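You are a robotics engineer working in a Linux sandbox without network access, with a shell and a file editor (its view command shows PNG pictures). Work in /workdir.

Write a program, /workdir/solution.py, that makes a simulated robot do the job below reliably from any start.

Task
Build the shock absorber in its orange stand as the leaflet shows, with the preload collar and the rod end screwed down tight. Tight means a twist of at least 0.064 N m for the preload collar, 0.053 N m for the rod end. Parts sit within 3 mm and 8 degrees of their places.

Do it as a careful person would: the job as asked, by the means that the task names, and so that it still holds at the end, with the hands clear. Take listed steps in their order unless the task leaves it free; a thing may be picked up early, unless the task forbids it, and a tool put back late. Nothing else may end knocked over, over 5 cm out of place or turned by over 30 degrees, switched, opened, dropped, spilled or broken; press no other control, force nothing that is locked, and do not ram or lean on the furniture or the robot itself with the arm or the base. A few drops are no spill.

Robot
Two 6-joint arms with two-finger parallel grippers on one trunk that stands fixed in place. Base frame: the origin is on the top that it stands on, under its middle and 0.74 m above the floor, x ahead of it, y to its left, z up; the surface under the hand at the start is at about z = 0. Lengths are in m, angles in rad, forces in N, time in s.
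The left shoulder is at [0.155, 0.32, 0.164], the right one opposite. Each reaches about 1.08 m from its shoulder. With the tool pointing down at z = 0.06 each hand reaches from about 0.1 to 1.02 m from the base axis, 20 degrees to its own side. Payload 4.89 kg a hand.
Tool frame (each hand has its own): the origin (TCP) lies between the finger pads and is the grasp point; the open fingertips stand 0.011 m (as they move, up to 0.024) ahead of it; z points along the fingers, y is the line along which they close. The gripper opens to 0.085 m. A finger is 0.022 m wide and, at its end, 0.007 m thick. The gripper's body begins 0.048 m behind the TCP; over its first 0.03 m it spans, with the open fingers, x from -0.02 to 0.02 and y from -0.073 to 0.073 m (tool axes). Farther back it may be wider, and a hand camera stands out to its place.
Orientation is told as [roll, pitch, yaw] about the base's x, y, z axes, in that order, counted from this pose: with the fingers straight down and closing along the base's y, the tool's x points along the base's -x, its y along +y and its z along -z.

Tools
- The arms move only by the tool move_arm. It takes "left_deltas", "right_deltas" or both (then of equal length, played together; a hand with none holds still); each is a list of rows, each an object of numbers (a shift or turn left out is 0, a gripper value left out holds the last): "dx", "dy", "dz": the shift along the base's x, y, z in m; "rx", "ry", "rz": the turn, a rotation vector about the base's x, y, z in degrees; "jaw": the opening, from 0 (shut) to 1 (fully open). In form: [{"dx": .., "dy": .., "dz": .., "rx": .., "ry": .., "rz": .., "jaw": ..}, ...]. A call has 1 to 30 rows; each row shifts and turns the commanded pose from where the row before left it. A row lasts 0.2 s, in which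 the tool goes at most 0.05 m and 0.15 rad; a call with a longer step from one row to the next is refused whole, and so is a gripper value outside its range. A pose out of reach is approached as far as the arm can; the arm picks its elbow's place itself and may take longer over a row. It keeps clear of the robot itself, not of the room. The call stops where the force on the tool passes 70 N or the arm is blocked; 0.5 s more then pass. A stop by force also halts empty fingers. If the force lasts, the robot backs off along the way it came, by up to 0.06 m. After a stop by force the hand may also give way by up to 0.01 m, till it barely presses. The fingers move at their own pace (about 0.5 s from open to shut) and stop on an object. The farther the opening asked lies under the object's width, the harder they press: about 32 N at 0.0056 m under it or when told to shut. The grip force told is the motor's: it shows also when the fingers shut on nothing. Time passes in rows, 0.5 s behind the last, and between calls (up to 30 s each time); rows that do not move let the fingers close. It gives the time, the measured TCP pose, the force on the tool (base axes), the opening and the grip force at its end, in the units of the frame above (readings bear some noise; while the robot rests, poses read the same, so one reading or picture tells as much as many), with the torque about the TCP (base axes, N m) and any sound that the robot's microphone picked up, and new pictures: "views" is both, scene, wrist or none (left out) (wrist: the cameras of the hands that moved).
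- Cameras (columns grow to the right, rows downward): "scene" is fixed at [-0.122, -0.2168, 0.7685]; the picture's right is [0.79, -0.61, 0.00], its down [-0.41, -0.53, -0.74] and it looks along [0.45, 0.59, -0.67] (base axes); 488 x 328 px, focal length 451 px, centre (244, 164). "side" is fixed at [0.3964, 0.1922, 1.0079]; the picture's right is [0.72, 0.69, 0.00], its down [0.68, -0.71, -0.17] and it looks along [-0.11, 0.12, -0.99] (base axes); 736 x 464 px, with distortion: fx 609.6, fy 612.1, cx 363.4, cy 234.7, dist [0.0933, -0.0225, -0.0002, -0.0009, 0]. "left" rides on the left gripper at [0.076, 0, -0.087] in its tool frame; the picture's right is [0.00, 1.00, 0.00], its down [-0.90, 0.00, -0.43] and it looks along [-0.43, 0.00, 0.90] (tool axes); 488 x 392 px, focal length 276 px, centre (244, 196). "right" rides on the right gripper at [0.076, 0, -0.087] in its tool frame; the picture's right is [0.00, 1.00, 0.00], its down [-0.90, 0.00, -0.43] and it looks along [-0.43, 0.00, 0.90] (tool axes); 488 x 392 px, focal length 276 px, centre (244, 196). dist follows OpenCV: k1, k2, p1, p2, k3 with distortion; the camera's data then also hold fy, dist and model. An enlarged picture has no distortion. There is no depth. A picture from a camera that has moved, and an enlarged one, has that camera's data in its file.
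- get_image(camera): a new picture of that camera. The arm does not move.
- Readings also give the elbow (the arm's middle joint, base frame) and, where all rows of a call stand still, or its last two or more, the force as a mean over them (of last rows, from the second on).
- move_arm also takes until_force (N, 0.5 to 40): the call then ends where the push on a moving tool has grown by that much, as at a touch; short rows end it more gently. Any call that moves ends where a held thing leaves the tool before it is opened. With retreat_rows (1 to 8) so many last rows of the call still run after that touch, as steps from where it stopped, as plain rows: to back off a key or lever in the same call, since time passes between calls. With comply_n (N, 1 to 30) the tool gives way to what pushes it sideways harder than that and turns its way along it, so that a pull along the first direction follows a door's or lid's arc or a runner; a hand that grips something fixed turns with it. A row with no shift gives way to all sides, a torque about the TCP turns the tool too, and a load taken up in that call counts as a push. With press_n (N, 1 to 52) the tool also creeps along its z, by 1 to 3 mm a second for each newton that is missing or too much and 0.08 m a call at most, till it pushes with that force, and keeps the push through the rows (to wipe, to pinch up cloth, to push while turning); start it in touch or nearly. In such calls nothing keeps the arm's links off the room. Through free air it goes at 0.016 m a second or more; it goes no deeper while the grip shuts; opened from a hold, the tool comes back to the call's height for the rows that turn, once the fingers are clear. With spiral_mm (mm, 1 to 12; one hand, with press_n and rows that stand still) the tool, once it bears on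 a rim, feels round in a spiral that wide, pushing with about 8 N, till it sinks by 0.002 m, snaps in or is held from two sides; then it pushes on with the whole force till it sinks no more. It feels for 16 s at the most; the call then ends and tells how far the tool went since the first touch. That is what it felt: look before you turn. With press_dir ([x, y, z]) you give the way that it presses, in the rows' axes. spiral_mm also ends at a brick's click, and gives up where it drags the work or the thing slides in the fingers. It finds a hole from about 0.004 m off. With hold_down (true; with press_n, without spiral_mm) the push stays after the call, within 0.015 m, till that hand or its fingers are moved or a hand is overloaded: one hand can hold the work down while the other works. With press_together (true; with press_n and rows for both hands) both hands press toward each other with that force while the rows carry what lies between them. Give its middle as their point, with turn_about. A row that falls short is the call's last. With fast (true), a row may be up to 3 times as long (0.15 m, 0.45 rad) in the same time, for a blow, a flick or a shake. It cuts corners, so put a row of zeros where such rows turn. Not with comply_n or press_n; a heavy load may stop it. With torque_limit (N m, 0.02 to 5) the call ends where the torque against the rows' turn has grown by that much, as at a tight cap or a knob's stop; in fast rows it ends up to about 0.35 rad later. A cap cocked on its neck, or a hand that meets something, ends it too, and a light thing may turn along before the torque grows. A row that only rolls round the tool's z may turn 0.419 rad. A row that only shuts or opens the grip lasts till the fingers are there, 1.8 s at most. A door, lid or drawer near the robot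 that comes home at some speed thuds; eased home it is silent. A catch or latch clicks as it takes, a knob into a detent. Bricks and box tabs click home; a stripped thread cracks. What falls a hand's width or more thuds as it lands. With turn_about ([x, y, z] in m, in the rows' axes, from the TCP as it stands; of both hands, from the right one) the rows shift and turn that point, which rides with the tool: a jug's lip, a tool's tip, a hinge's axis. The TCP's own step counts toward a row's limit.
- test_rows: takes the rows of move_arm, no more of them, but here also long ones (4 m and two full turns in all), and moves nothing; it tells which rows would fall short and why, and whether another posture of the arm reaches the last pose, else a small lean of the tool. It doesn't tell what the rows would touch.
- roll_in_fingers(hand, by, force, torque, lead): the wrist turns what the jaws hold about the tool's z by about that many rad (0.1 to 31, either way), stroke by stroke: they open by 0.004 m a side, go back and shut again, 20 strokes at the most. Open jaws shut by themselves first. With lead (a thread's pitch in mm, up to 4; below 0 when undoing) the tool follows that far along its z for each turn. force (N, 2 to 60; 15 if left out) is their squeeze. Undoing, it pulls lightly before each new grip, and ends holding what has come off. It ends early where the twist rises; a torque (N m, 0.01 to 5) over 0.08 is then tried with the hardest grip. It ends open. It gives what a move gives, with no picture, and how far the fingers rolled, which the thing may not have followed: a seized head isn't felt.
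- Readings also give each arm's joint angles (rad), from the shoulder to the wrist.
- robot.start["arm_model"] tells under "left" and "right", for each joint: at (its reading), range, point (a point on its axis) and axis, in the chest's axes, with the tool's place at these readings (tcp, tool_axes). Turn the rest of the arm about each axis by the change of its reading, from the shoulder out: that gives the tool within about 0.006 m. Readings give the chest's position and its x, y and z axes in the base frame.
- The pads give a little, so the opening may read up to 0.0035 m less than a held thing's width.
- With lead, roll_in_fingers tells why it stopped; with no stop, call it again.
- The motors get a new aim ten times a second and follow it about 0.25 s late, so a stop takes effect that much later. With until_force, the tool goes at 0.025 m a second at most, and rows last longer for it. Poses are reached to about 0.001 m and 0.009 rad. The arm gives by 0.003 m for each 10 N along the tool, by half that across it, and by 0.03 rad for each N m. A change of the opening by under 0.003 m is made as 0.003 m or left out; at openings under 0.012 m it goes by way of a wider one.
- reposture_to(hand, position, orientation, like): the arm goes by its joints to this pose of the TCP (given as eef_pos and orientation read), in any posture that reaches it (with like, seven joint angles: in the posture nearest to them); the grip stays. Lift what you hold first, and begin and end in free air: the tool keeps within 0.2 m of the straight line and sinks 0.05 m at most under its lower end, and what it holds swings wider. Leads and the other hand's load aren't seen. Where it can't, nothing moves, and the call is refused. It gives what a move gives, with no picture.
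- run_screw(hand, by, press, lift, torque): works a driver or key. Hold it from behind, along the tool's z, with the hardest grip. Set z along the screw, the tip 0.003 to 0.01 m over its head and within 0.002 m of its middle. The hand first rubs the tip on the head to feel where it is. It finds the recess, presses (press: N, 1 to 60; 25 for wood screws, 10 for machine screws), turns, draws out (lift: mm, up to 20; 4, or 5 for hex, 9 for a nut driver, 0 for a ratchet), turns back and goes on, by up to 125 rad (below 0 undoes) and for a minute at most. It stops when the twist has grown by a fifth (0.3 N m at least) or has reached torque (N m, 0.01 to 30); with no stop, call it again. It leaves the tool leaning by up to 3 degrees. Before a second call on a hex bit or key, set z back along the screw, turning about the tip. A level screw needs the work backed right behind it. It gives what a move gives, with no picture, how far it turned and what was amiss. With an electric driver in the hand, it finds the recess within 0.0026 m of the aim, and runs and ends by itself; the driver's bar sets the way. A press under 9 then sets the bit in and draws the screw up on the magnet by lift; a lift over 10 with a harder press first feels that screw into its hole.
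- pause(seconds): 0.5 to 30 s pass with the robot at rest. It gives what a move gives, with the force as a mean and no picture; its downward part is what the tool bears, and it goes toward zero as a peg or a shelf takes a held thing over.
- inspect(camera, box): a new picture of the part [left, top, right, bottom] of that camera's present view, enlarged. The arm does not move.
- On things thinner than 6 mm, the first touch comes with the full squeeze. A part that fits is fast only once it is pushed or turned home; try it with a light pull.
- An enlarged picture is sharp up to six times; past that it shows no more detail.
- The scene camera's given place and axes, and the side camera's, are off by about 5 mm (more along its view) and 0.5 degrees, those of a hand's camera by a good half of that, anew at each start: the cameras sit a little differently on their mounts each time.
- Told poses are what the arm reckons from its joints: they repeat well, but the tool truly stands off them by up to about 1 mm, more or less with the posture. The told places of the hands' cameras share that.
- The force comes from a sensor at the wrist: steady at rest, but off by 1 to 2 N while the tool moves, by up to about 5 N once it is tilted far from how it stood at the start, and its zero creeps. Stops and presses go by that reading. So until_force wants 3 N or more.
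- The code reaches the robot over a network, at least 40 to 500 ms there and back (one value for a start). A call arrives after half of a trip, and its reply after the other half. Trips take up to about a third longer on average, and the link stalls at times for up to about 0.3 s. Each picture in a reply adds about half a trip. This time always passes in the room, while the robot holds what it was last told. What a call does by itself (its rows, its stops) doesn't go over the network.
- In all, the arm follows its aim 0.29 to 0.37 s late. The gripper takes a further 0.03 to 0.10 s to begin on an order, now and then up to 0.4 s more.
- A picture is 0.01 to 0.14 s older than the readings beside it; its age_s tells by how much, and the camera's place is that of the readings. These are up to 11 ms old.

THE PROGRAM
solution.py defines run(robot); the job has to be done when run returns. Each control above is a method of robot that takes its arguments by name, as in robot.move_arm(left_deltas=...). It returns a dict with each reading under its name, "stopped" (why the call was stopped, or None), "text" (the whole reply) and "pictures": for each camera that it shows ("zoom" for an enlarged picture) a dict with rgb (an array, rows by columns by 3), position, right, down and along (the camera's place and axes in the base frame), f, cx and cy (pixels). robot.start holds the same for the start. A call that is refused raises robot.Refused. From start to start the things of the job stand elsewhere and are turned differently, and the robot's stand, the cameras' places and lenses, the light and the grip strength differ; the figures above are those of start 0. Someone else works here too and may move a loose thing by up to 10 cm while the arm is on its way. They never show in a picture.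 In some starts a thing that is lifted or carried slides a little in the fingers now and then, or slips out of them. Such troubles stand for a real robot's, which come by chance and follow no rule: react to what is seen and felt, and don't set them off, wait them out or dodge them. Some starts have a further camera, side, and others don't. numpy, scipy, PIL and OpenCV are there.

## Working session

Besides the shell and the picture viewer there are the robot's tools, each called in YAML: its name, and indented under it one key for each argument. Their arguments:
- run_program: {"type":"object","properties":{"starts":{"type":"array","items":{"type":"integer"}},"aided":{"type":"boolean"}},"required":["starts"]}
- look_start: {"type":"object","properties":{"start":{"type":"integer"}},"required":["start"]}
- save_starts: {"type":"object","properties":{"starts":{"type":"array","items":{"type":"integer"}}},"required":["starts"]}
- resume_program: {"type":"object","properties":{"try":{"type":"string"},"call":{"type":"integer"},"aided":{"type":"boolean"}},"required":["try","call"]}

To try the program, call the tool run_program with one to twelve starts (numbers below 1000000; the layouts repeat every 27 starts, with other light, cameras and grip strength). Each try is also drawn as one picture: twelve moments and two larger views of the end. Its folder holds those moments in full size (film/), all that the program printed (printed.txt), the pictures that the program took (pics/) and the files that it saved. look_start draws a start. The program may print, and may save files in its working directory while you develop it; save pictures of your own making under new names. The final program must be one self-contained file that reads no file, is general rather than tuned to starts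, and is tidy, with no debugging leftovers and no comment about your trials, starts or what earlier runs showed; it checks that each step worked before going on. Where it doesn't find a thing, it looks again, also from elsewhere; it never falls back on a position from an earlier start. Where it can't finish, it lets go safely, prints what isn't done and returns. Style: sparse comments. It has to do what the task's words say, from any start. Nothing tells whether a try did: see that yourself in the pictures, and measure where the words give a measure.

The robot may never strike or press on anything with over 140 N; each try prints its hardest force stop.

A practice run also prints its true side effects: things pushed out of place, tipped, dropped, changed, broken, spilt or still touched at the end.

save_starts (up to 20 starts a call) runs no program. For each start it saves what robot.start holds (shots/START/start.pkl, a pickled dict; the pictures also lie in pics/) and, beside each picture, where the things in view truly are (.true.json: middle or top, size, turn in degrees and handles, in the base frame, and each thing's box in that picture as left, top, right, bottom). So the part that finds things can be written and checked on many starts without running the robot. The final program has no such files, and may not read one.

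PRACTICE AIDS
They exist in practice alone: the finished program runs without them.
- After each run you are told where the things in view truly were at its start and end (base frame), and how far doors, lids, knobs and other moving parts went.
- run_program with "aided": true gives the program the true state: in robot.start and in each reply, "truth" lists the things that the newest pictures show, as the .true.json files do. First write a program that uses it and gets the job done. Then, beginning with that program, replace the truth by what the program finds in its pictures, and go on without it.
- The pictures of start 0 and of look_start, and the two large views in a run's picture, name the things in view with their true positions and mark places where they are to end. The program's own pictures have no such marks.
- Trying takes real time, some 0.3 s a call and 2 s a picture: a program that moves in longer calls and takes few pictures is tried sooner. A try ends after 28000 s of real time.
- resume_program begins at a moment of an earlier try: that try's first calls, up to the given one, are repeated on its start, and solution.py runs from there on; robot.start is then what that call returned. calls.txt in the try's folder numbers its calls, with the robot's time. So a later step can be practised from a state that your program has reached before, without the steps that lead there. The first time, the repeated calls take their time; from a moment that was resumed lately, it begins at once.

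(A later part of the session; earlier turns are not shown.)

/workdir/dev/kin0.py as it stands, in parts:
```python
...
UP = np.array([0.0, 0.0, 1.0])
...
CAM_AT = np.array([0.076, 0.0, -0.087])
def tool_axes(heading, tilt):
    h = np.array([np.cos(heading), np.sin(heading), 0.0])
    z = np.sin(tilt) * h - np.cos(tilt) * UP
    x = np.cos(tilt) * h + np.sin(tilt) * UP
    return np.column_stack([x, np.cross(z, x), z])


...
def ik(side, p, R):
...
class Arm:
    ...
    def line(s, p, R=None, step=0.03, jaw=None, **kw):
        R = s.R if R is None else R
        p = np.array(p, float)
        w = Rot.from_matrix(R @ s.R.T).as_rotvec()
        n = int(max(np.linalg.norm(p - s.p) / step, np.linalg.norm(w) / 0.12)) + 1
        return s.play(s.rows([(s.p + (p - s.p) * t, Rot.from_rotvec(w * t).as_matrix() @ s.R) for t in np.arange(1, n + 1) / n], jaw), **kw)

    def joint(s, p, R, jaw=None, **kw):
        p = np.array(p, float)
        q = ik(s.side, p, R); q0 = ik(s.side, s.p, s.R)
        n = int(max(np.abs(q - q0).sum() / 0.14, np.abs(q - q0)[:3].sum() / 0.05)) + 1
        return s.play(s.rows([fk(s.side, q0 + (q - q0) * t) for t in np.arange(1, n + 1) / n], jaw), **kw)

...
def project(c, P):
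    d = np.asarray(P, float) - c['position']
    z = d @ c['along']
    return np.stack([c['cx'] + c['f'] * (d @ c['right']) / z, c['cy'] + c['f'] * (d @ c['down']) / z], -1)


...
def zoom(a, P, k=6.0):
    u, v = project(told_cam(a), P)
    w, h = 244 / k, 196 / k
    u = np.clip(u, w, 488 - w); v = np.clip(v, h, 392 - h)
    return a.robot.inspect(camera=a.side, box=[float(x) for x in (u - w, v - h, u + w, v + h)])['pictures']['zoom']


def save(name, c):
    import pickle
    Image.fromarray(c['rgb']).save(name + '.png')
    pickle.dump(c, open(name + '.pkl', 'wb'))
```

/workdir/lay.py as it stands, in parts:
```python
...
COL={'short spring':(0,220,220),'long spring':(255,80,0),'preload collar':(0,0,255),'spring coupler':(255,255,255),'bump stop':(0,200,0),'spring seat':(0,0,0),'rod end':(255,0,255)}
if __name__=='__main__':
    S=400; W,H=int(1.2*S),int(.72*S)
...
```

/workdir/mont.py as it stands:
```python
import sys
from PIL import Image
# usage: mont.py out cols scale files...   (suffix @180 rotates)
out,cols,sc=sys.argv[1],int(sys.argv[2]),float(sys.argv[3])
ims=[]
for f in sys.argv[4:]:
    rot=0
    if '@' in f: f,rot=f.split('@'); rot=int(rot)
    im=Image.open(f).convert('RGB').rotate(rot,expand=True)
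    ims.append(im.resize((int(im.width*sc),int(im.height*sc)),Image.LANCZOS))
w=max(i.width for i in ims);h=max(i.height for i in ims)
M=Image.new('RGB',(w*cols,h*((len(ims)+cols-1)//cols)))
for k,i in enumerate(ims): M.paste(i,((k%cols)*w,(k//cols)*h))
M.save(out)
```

View /workdir/m.png

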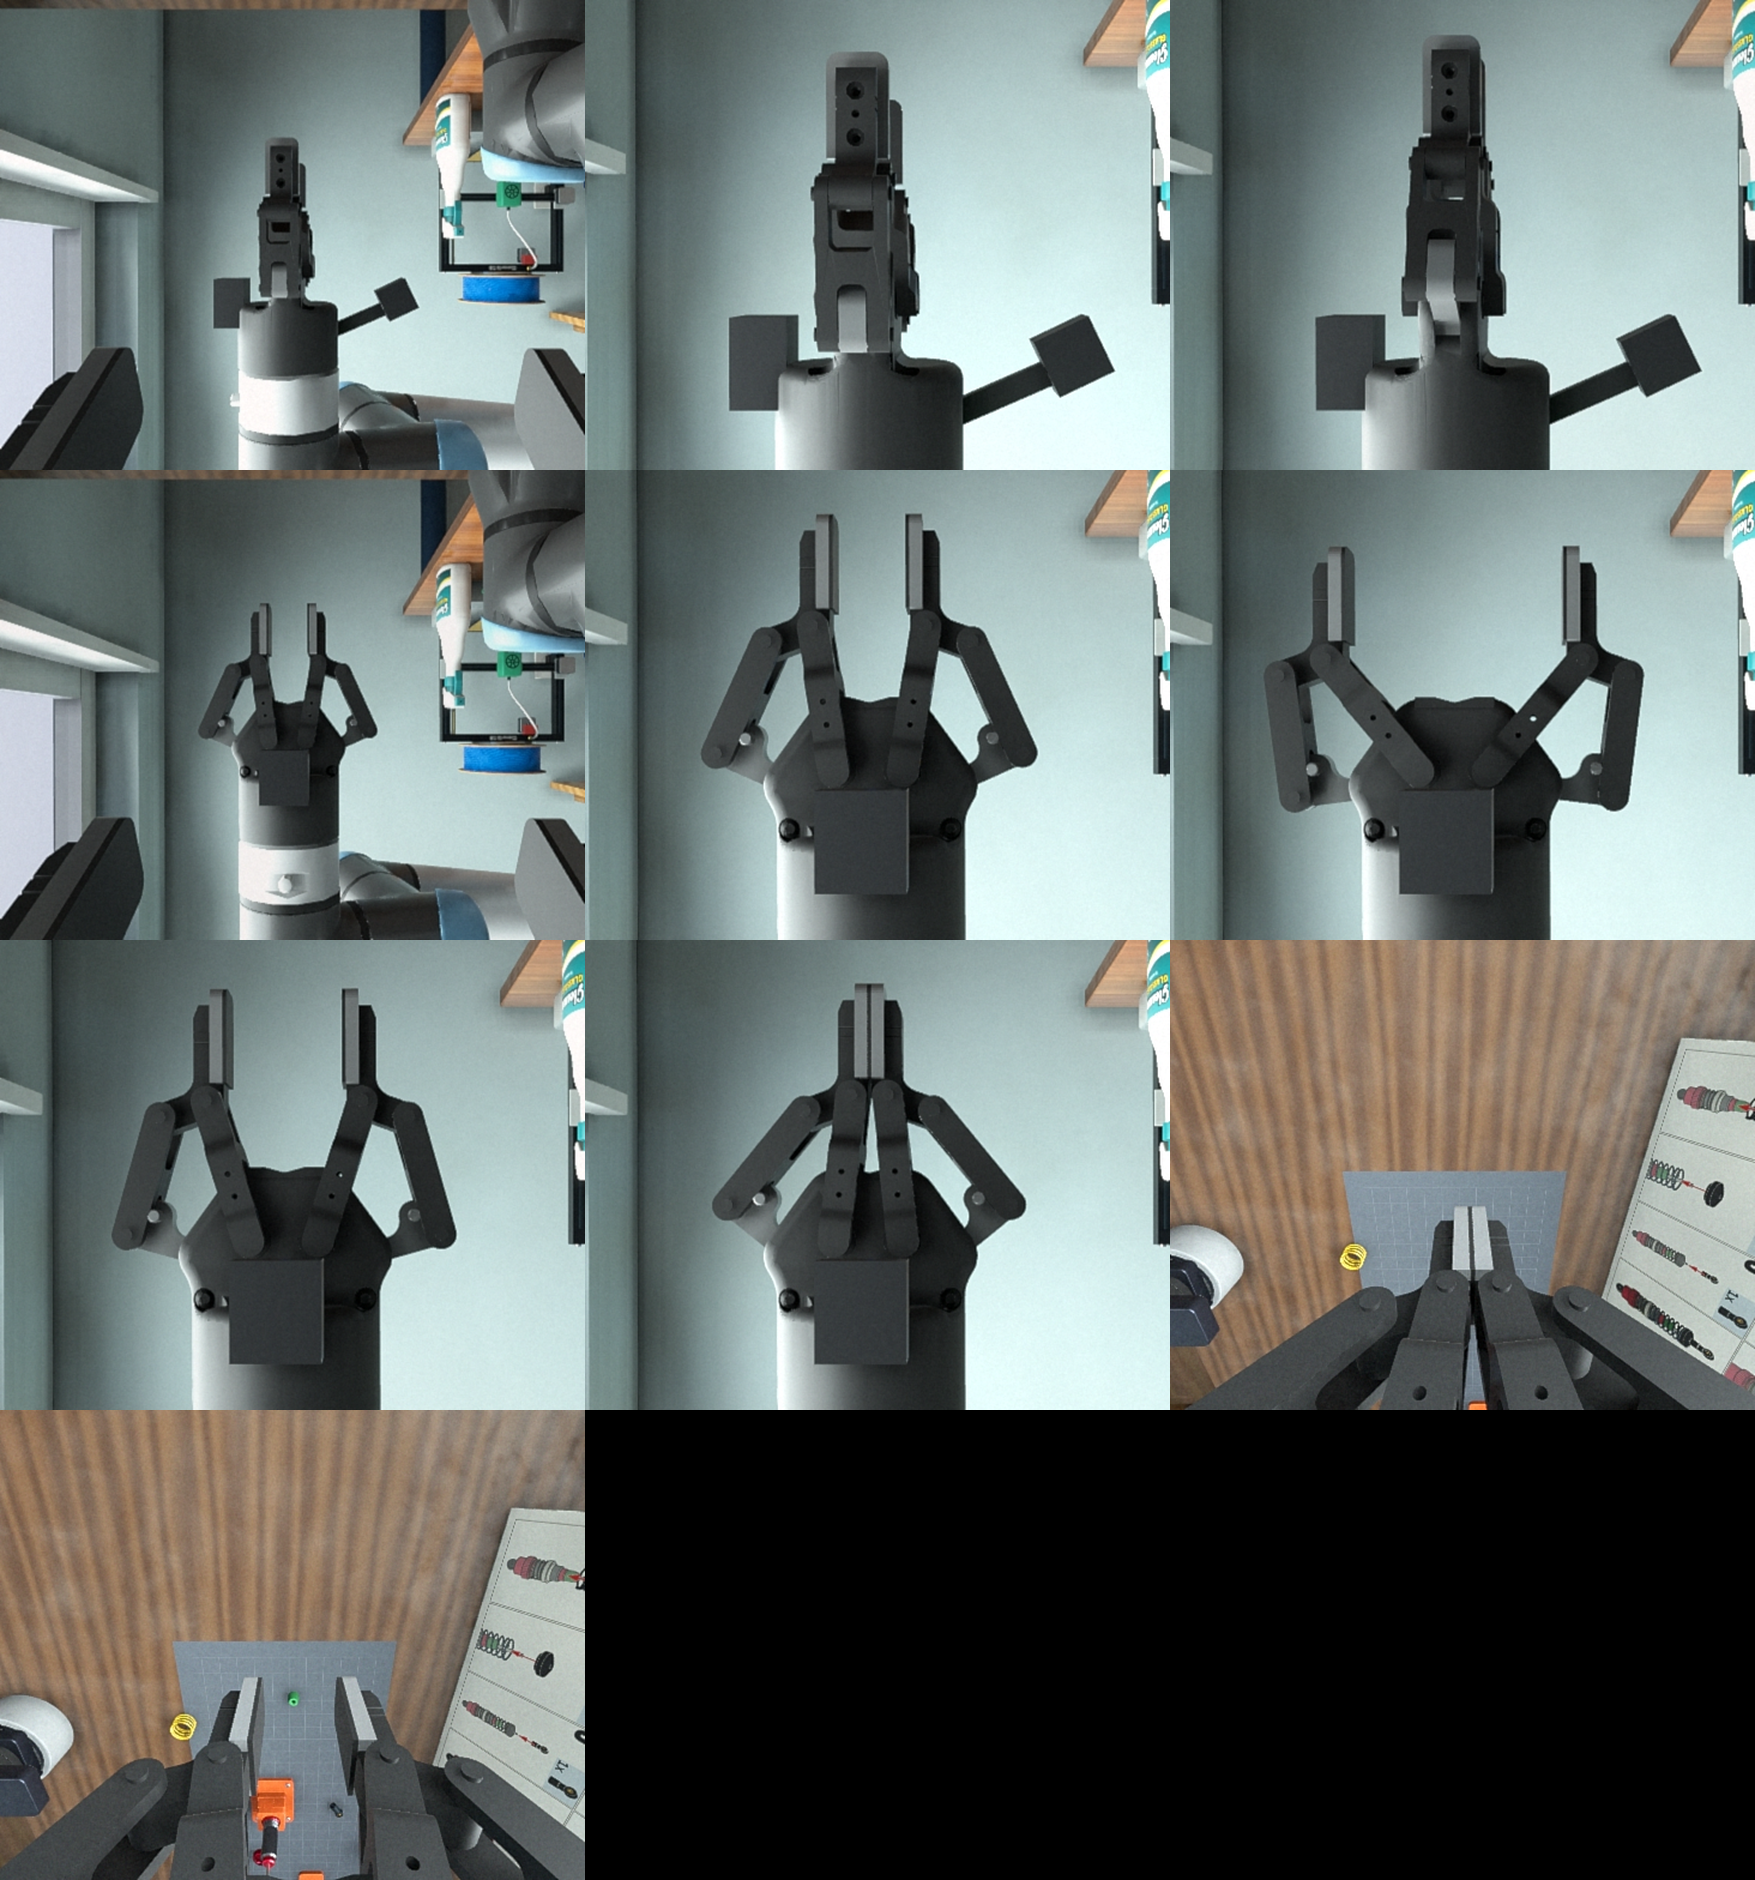

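```bash
cd /workdir; cat > dev/e2.py <<'E'
def run(robot):
    L,Rr=Arm(robot,'left'),Arm(robot,'right')
    d=np.radians
    T={t['name']:np.array(t['centre']) for t in robot.start['truth']}
    Rr.joint([.45,-.7,.45],tool_axes(d(180),0))
    def view(n,P,head,elev,dist,tilt,ks=(6,)):
        h=np.array([np.cos(d(head)),np.sin(d(head)),0])
        R=tool_axes(d(head),d(tilt))
        c=P+dist*(np.cos(d(elev))*h+np.sin(d(elev))*UP)
        p=c-R@CAM_AT
        q=ik('left',p,R); print(n,p,q)
        if q is None: return
        L.line([L.p[0],L.p[1],max(L.p[2],.2)])
        L.joint([p[0],p[1],max(p[2],.2)],R); L.line(p)
        for k in ks: save(n+'_%g'%k,zoom(L,P,k))
    S=T['shock body']
    view('stand_a',S*[1,1,0]+[0,0,.07],90,8,.24,-40,(1.8,))
    for z in (.03,.055,.09,.125): save('stand_z%d'%(z*1000),zoom(L,S*[1,1,0]+[0,0,z],6))
    save('coupler_s',zoom(L,T['spring coupler'],6)); save('rodend_s',zoom(L,T['rod end'],6))
    view('stand_t',S*[1,1,0]+[0,0,.04],180,90,.27,0,(3,6))
    view('bump_s',T['bump stop'],90,25,.17,-30)
    view('short_s',T['short spring'],70,25,.17,-30)
    view('coupler_s',T['spring coupler'],100,25,.17,-30)
    view('long_s',T['long spring'],80,20,.2,-30,(5,))
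    view('collar_s',T['preload collar'],160,25,.17,-30)
    view('peg_s',T['peg stand'],20,25,.17,-30,(5,))
    for n in ('bump stop','short spring','spring coupler','long spring','preload collar','peg stand','spring seat','rod end'):
        view(n.replace(' ','')+'_t',T[n],180 if n!='rod end' else 120,90,.19,0)
E
cat dev/kin0.py dev/e2.py > solution.py
```

```text
(no output)
```

run_program:
  starts: [18]
  aided: true

```text
start 18: the program crashed; ended at 137 s after 71 calls; force stops 0; side effects: none; picture: runs/005_start18/film.png
truly, at the start (base frame, m): short spring middle [0.194, 0.008, 0.009], turned 167.0 degrees; spring coupler middle [0.198, -0.14, 0.007], turned -76.0 degrees; bump stop middle [0.33, 0.047, 0.007], turned -139.0 degrees; long spring middle [0.451, -0.238, 0.023], turned -110.0 degrees; spring seat middle [0.335, -0.404, 0.006], turned -38.0 degrees; preload collar middle [0.281, -0.256, 0.006], turned 68.0 degrees; rod end middle [0.393, -0.149, 0.005], turned 29.0 degrees; shock body middle [0.3, -0.13, 0.075], turned -90.0 degrees; leaflet middle [0.618, 0.044, 0.133], turned -93.0 degrees; gearbox cover middle [0.375, -0.578, 0.016], turned -87.0 degrees; peg stand middle [0.36, -0.32, 0.009], turned -90.0 degrees; skate bearing middle [0.276, -0.538, 0.017], turned -90.0 degrees; leaflet middle [0.619, -0.82, 0.133], turned -90.0 degrees
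truly, at the end (base frame, m): short spring middle [0.194, 0.008, 0.009], turned 167.0 degrees; spring coupler middle [0.198, -0.14, 0.007], turned -76.0 degrees; bump stop middle [0.33, 0.047, 0.007], turned -139.0 degrees; long spring middle [0.451, -0.238, 0.023], turned -110.0 degrees; spring seat middle [0.335, -0.404, 0.006], turned -38.0 degrees; preload collar middle [0.281, -0.256, 0.006], turned 68.0 degrees; rod end middle [0.393, -0.149, 0.005], turned 29.0 degrees; peg stand middle [0.36, -0.32, 0.009], turned -90.0 degrees; shock body middle [0.3, -0.13, 0.075], turned -90.0 degrees; gearbox cover middle [0.375, -0.578, 0.016], turned -87.0 degrees; skate bearing middle [0.276, -0.538, 0.017], turned -90.0 degrees; skate bearing middle [0.234, -0.538, 0.017], turned -90.0 degrees; bearing rack middle [0.255, -0.58, 0.009], turned -90.0 degrees; leaflet middle [0.619, -0.82, 0.133], turned -90.0 degrees; leaflet middle [0.618, 0.044, 0.133], turned -93.0 degrees
stand_a [ 0.3    -0.0065  0.0856] [ 0.4666  0.1496  2.5169  3.0274  0.9593 -0.9892]
stand_t [ 0.376 -0.13   0.223] [0.8364 0.3381 1.4905 1.8286 1.5708 0.8364]
bump_s [0.33   0.0918 0.0415] [ 0.25    0.0897  2.5868  2.8183  1.0651 -1.2841]
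short_s [0.2093 0.0501 0.0435] [ 0.4981  0.0075  2.6365  2.7295  1.0536 -1.3991]
coupler_s [ 0.1902 -0.0959  0.0415] [ 0.9705  0.3455  2.385   3.2146  1.3628 -0.3742]
long_s [ 0.4647 -0.1606  0.0541] [ 0.6106  0.5943  1.7583  2.5918  1.1004 -1.0772]
collar_s [ 0.2389 -0.2407  0.0405] [1.249  0.6318 1.7743 2.7507 1.9732 0.8289]
STOP None ['left hand out of reach, approached as far as the arm can: row 20 (row 20: the arm would meet the other arm; short by 0.003 m and 0.017 rad)']
STOP None ['left hand out of reach, approached as far as the arm can: row 1 (row 1: the arm would meet the other arm; short by 0.025 m and 0.0 rad)']
peg_s [ 0.4021 -0.3047  0.0435] [ 0.8187  0.9486  0.9779  1.7038  1.0929 -2.0283]
bumpstop_t [0.406 0.047 0.11 ] [0.5564 0.1745 2.0251 2.1995 1.5708 0.5564]
shortspring_t [0.27  0.008 0.112] [0.8054 0.0663 2.1444 2.2107 1.5708 0.8054]
springcoupler_t [ 0.274 -0.14   0.11 ] [0.9804 0.367  1.7652 2.1322 1.5708 0.9804]
longspring_t [ 0.527 -0.238  0.126] [0.7867 0.8269 0.9593 1.7862 1.5708 0.7867]
preloadcollar_t [ 0.357 -0.256  0.109] [0.9743 0.6665 1.2889 1.9554 1.5708 0.9743]
pegstand_t [ 0.436 -0.32   0.112] [0.9385 0.9041 0.8536 1.7577 1.5708 0.9385]
springseat_t [ 0.411 -0.404  0.109] [1.0179 1.1906 0.3053 1.496  1.5708 1.0179]
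Traceback (most recent call last):
  File "solution.py", line 156, in run
    view(n.replace(' ','')+'_t',T[n],180 if n!='rod end' else 120,90,.19,0)
    ~~~~^^^^^^^^^^^^^^^^^^^^^^^^^^^^^^^^^^^^^^^^^^^^^^^^^^^^^^^^^^^^^^^^^^^
  File "solution.py", line 142, in view
    L.joint([p[0],p[1],max(p[2],.2)],R); L.line(p)
    ~~~~~~~^^^^^^^^^^^^^^^^^^^^^^^^^^^^
  File "solution.py", line 99, in joint
    n = int(max(np.abs(q - q0).sum() / 0.14, np.abs(q - q0)[:3].sum() / 0.05)) + 1
                       ~~^~~~
TypeError: unsupported operand type(s) for -: 'NoneType' and 'float'
```

```bash
cd /workdir; R=runs/005_start18; python3 mont.py m.png 3 1.3 $R/stand_a_1.8.png@180 $R/stand_z30.png@180 $R/stand_z55.png@180 $R/stand_z90.png@180 $R/stand_z125.png@180 $R/stand_t_3.png $R/bump_s_6.png@180 $R/short_s_6.png@180 $R/coupler_s_6.png@180 $R/long_s_5.png@180 $R/collar_s_6.png@180 $R/peg_s_5.png@180;  python3 mont.py m2.png 3 1.3 $R/*_t_6.png $R/rodend_s.png@180
```

```text
(no output)
```

View /workdir/m.png

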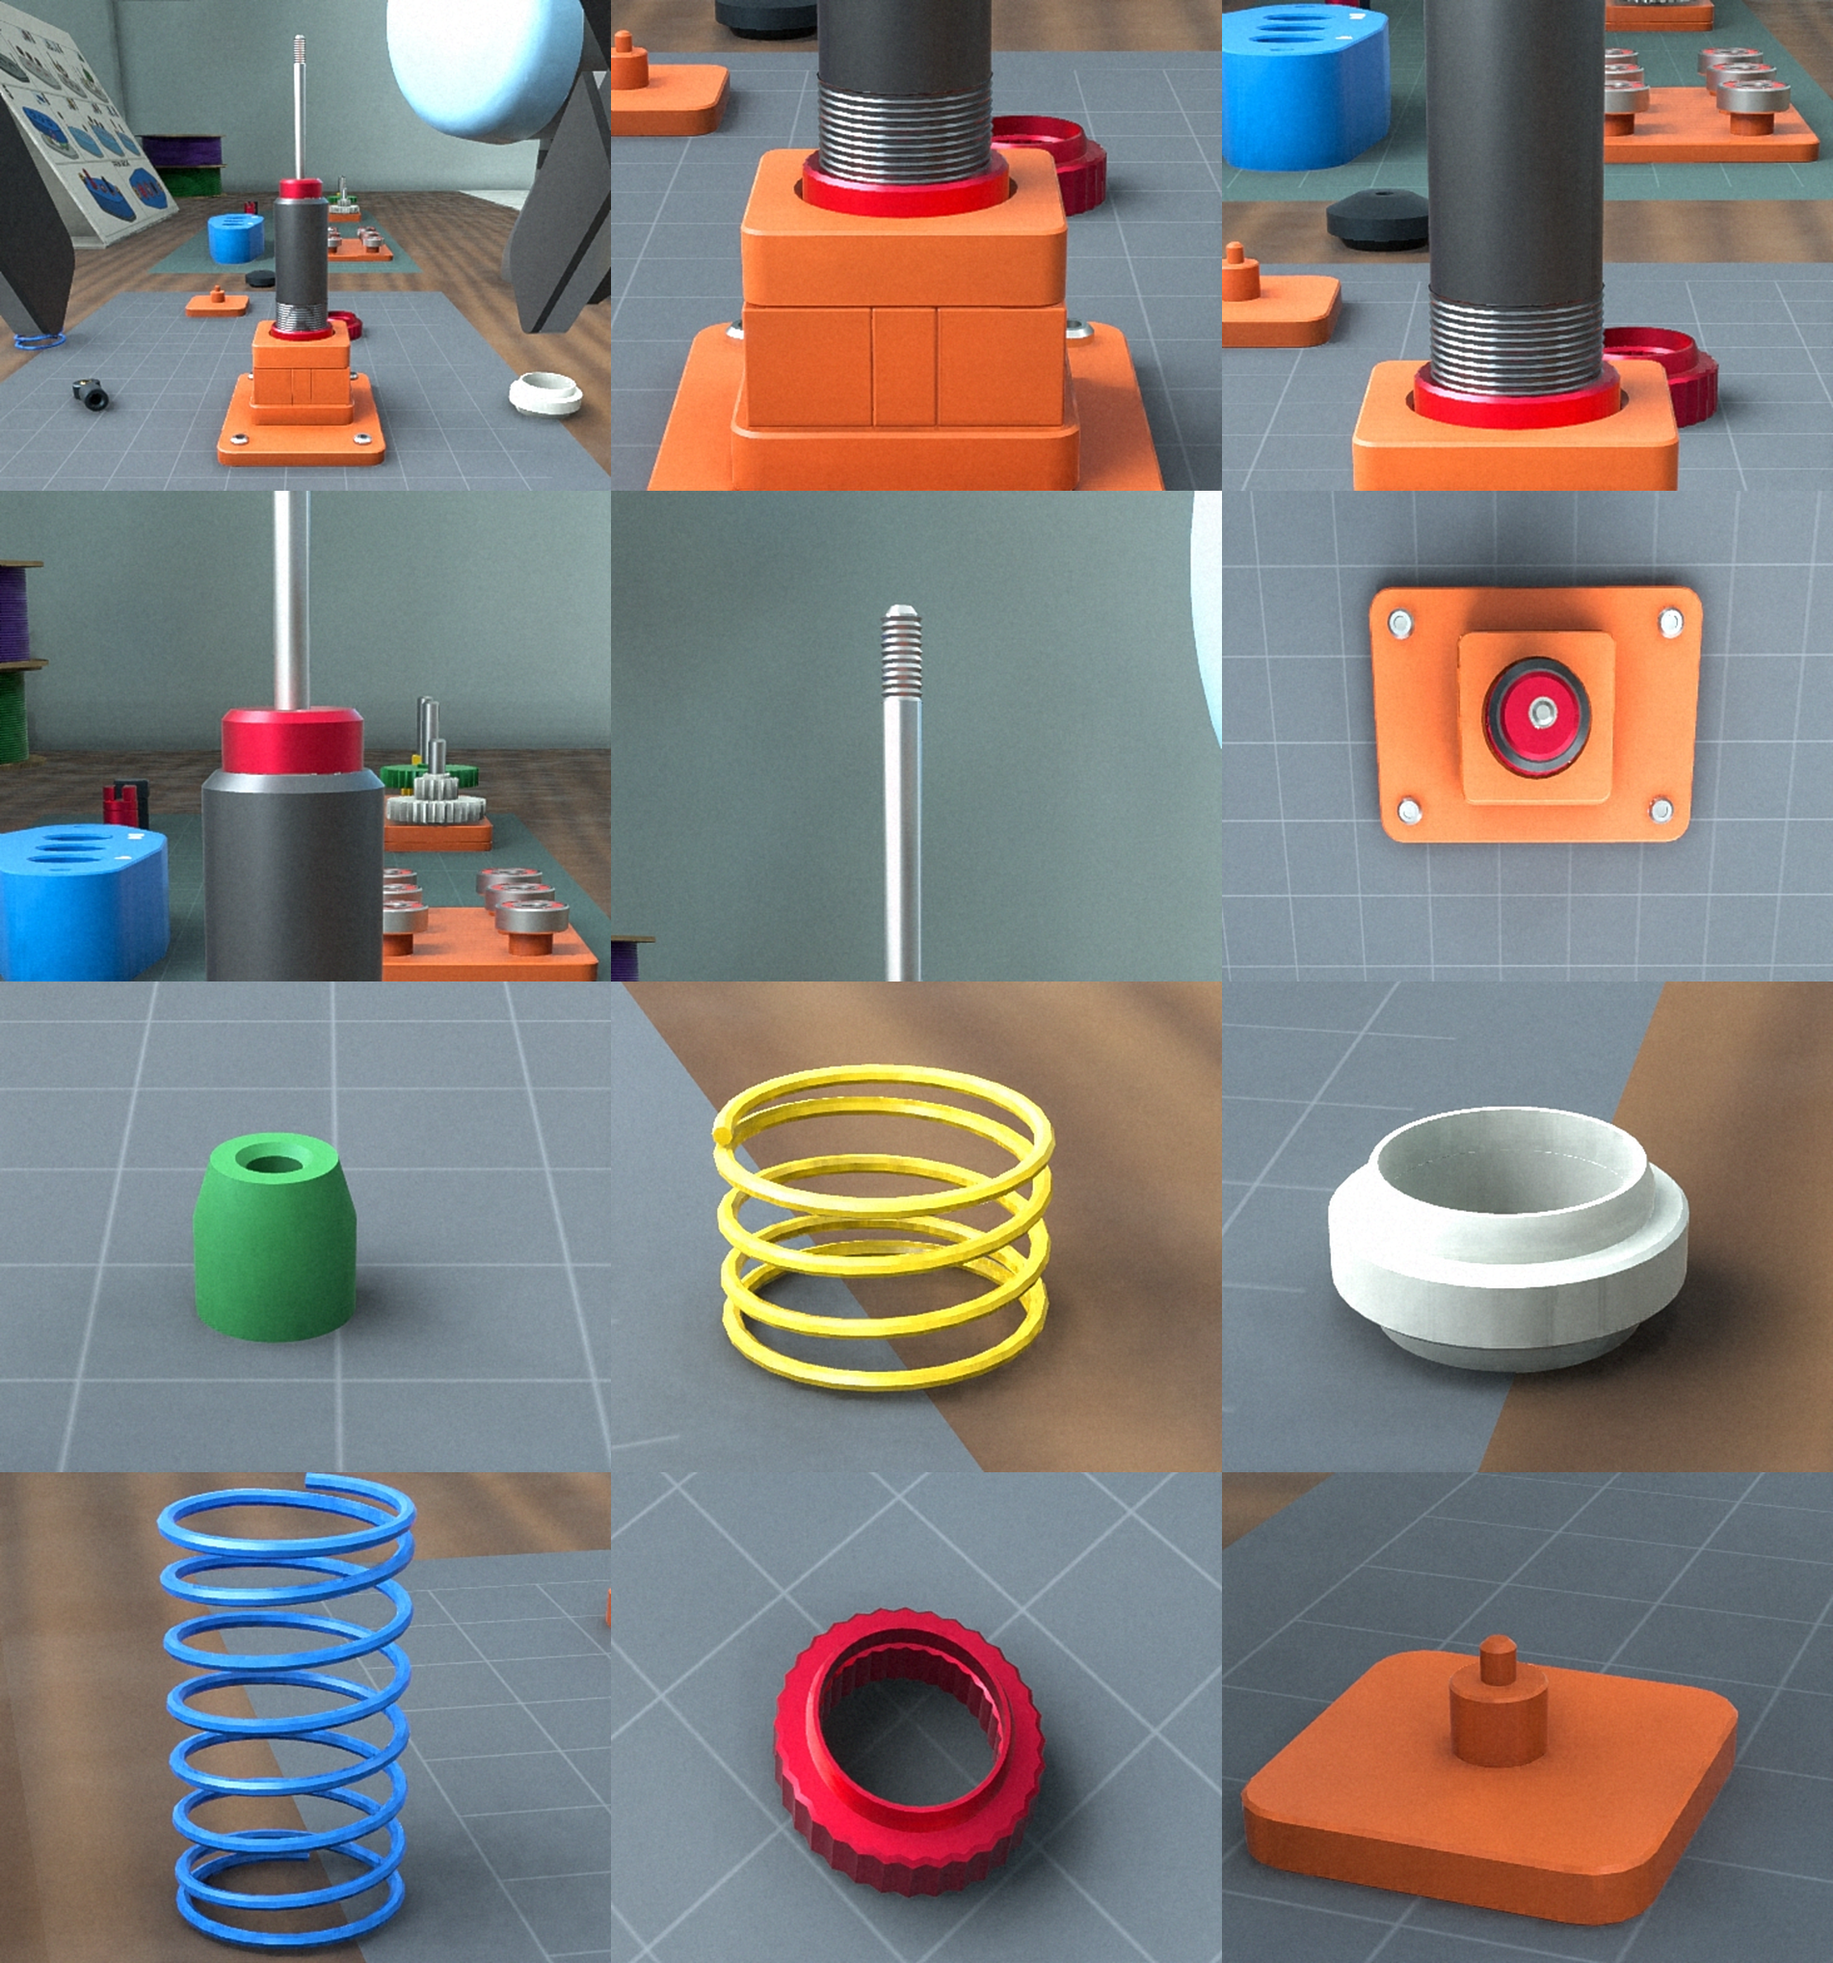

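View /workdir/m2.png

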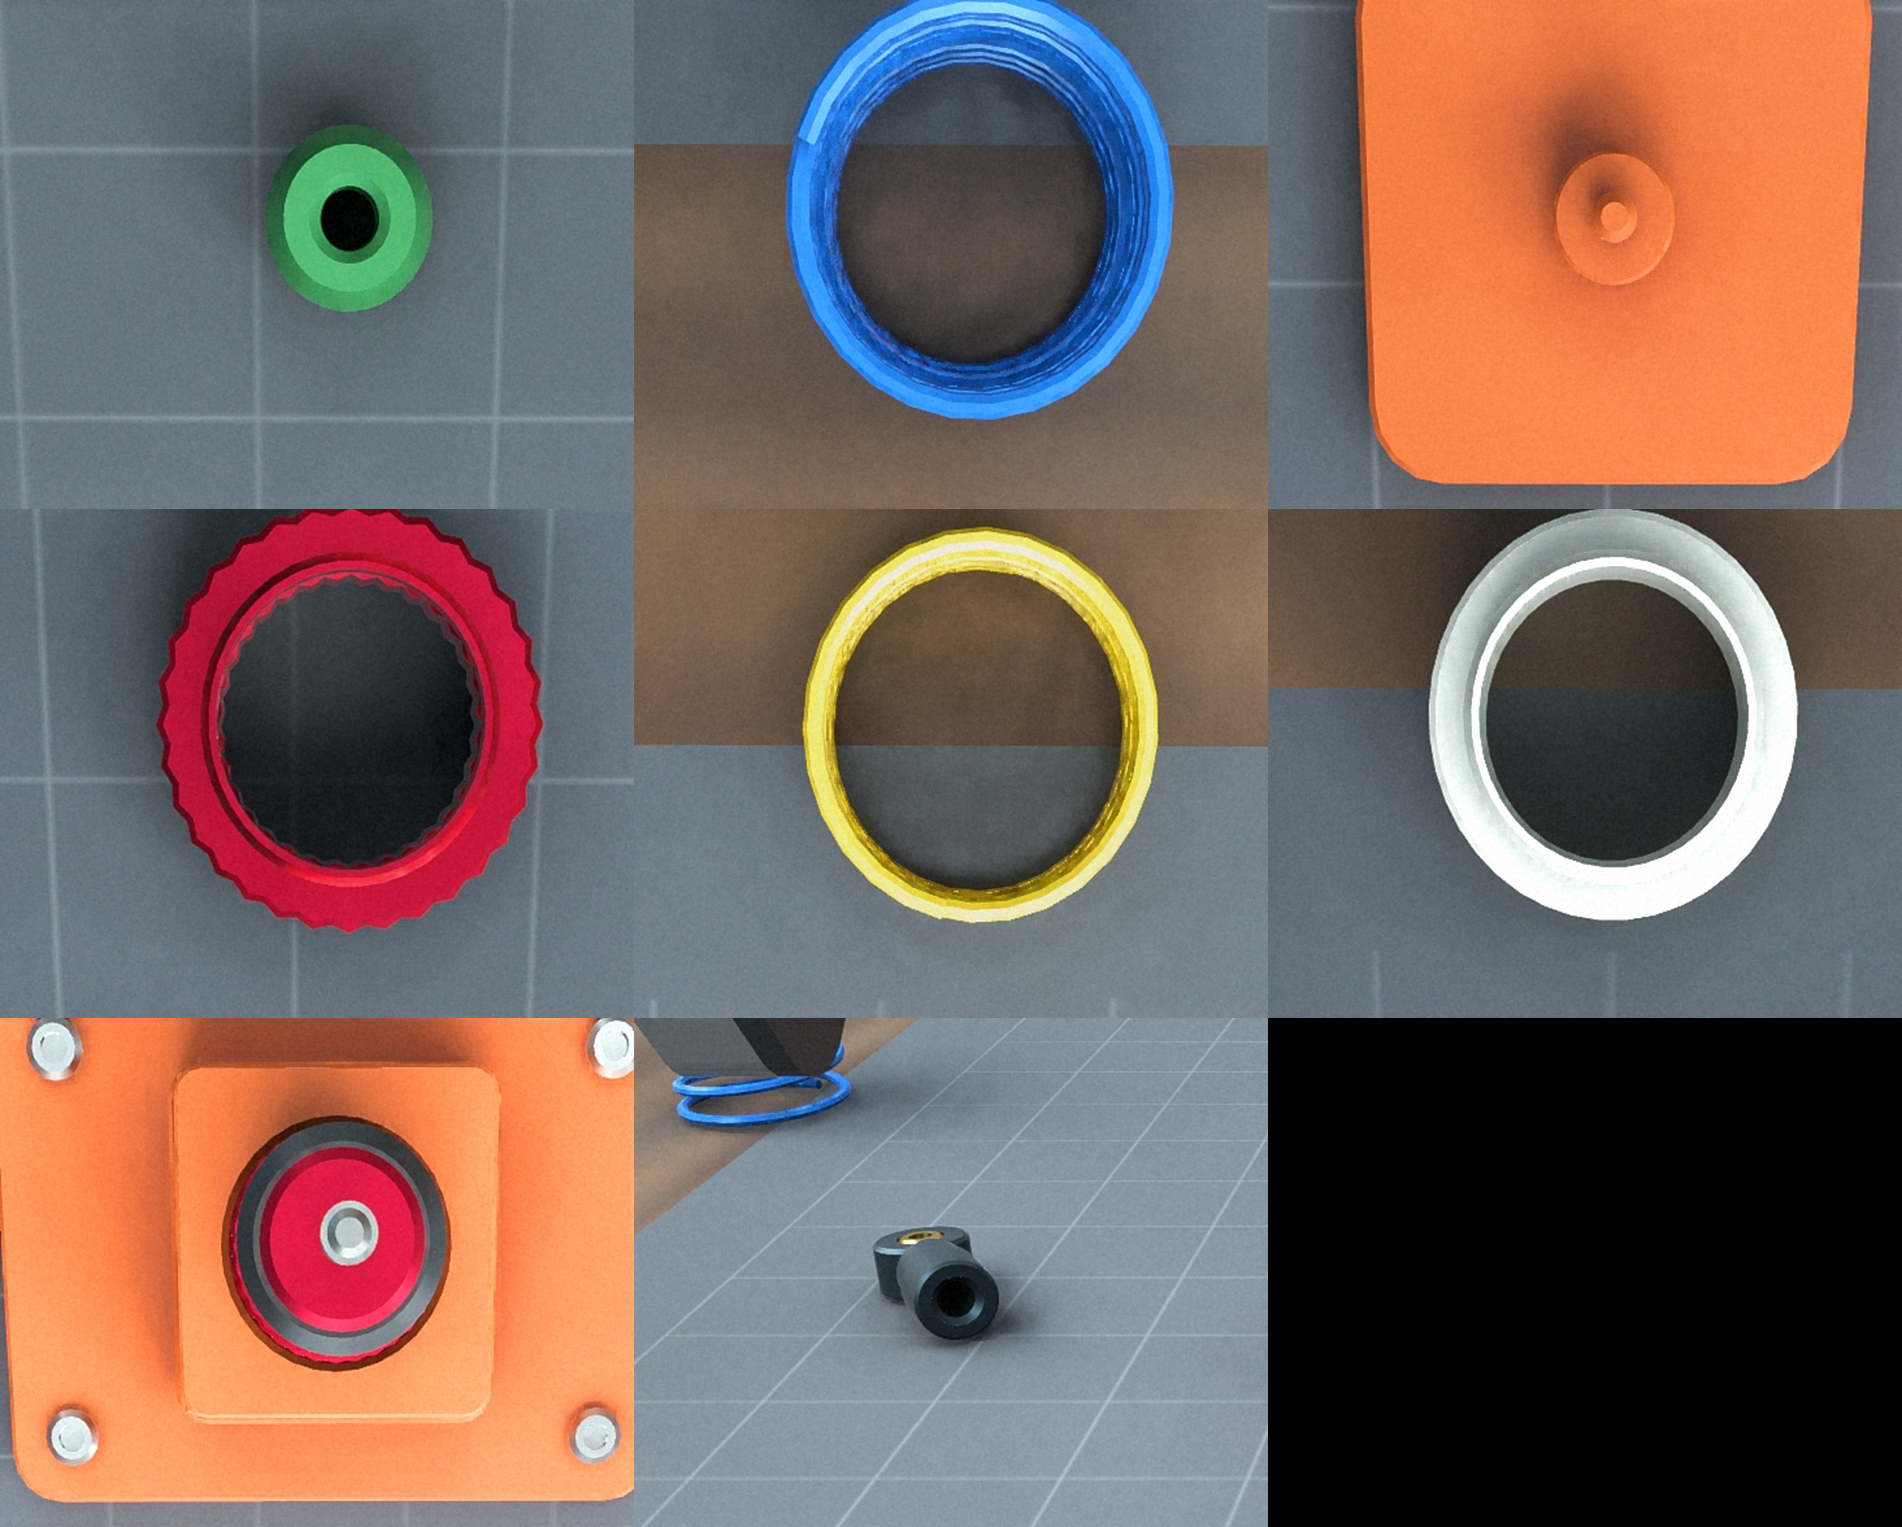

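```bash
cd /workdir; cat > dev/meas.py <<'E'
import sys; sys.path.insert(0,'/workdir/dev')
from kin0 import *
import pickle
def rect(c,O,u,v,ur,vr,ppm):
    U,V=np.meshgrid(np.arange(ur[0],ur[1],1/ppm),np.arange(vr[1],vr[0],-1/ppm))
    px=project(c,np.array(O)+U[...,None]*1e-3*np.array(u)+V[...,None]*1e-3*np.array(v)).astype(np.float32)-.5
    im=cv2.remap(c['rgb'],px[...,0],px[...,1],cv2.INTER_CUBIC)
    return im
def ticks(im,ur,vr,ppm):
    im=im.copy()
    for z in range(int(vr[0]),int(vr[1])+1):
        y=int(round((vr[1]-z)*ppm)); cv2.line(im,(0,y),(25 if z%5==0 else 10,y),(255,255,0),1)
        if z%5==0: cv2.putText(im,str(z),(27,y+4),0,.45,(255,255,0),1)
    for x in range(int(ur[0]),int(ur[1])+1):
        X=int(round((x-ur[0])*ppm)); cv2.line(im,(X,0),(X,20 if x%5==0 else 8),(255,255,0),1)
    return im
if __name__=='__main__':
    D='runs/005_start18/'
    ld=lambda n:pickle.load(open(D+n+'.pkl','rb'))
    ims=[]
    for n,vr in (('stand_z30',(15,55)),('stand_z90',(70,110)),('stand_z125',(102,142))):
        ims.append(ticks(rect(ld(n),(.3,-.13,0),(-1,0,0),(0,0,1),(-22,22),vr,12),(-22,22),vr,12))
    row2=[]
    for n,O,h in (('bump_s_6',(.33,.047,0),90),('coupler_s_6',(.198,-.14,0),100),('peg_s_5',(.36,-.32,0),20)):
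        h=np.radians(h)
        row2.append(ticks(rect(ld(n),O,(-np.sin(h),np.cos(h),0),(0,0,1),(-22,22),(-12,28),12),(-22,22),(-12,28),12))
    Image.fromarray(np.vstack([np.hstack(ims),np.hstack(row2)])).save('m.png')
E
python3 dev/meas.py
```

```text
(no output)
```

View /workdir/m.png

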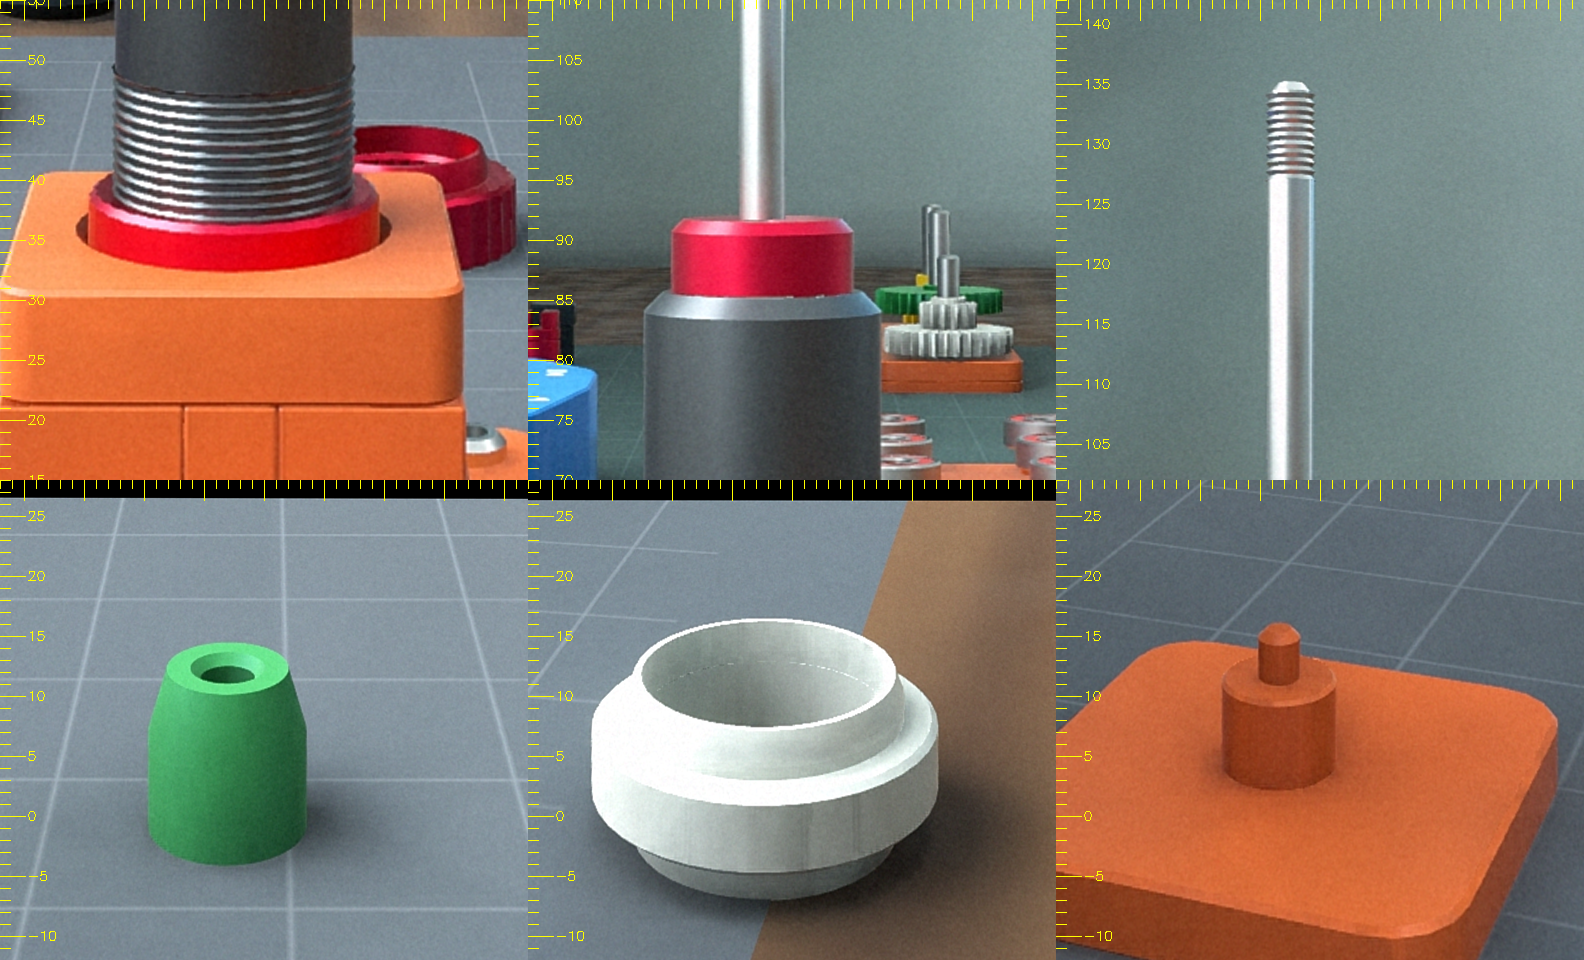

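```bash
cd /workdir; python3 mont.py m.png 3 1.0 shots/4/pics/000_side.png shots/5/pics/000_side.png shots/1/pics/000_side.png shots/11/pics/000_scene.png shots/2/pics/000_scene.png shots/7/pics/000_scene.png; python3 -c "
from PIL import Image
i=Image.open('m.png'); print(i.size); i.crop((0,0,2208,464+328)).save('m.png')"
```

```text
(2208, 928)
```

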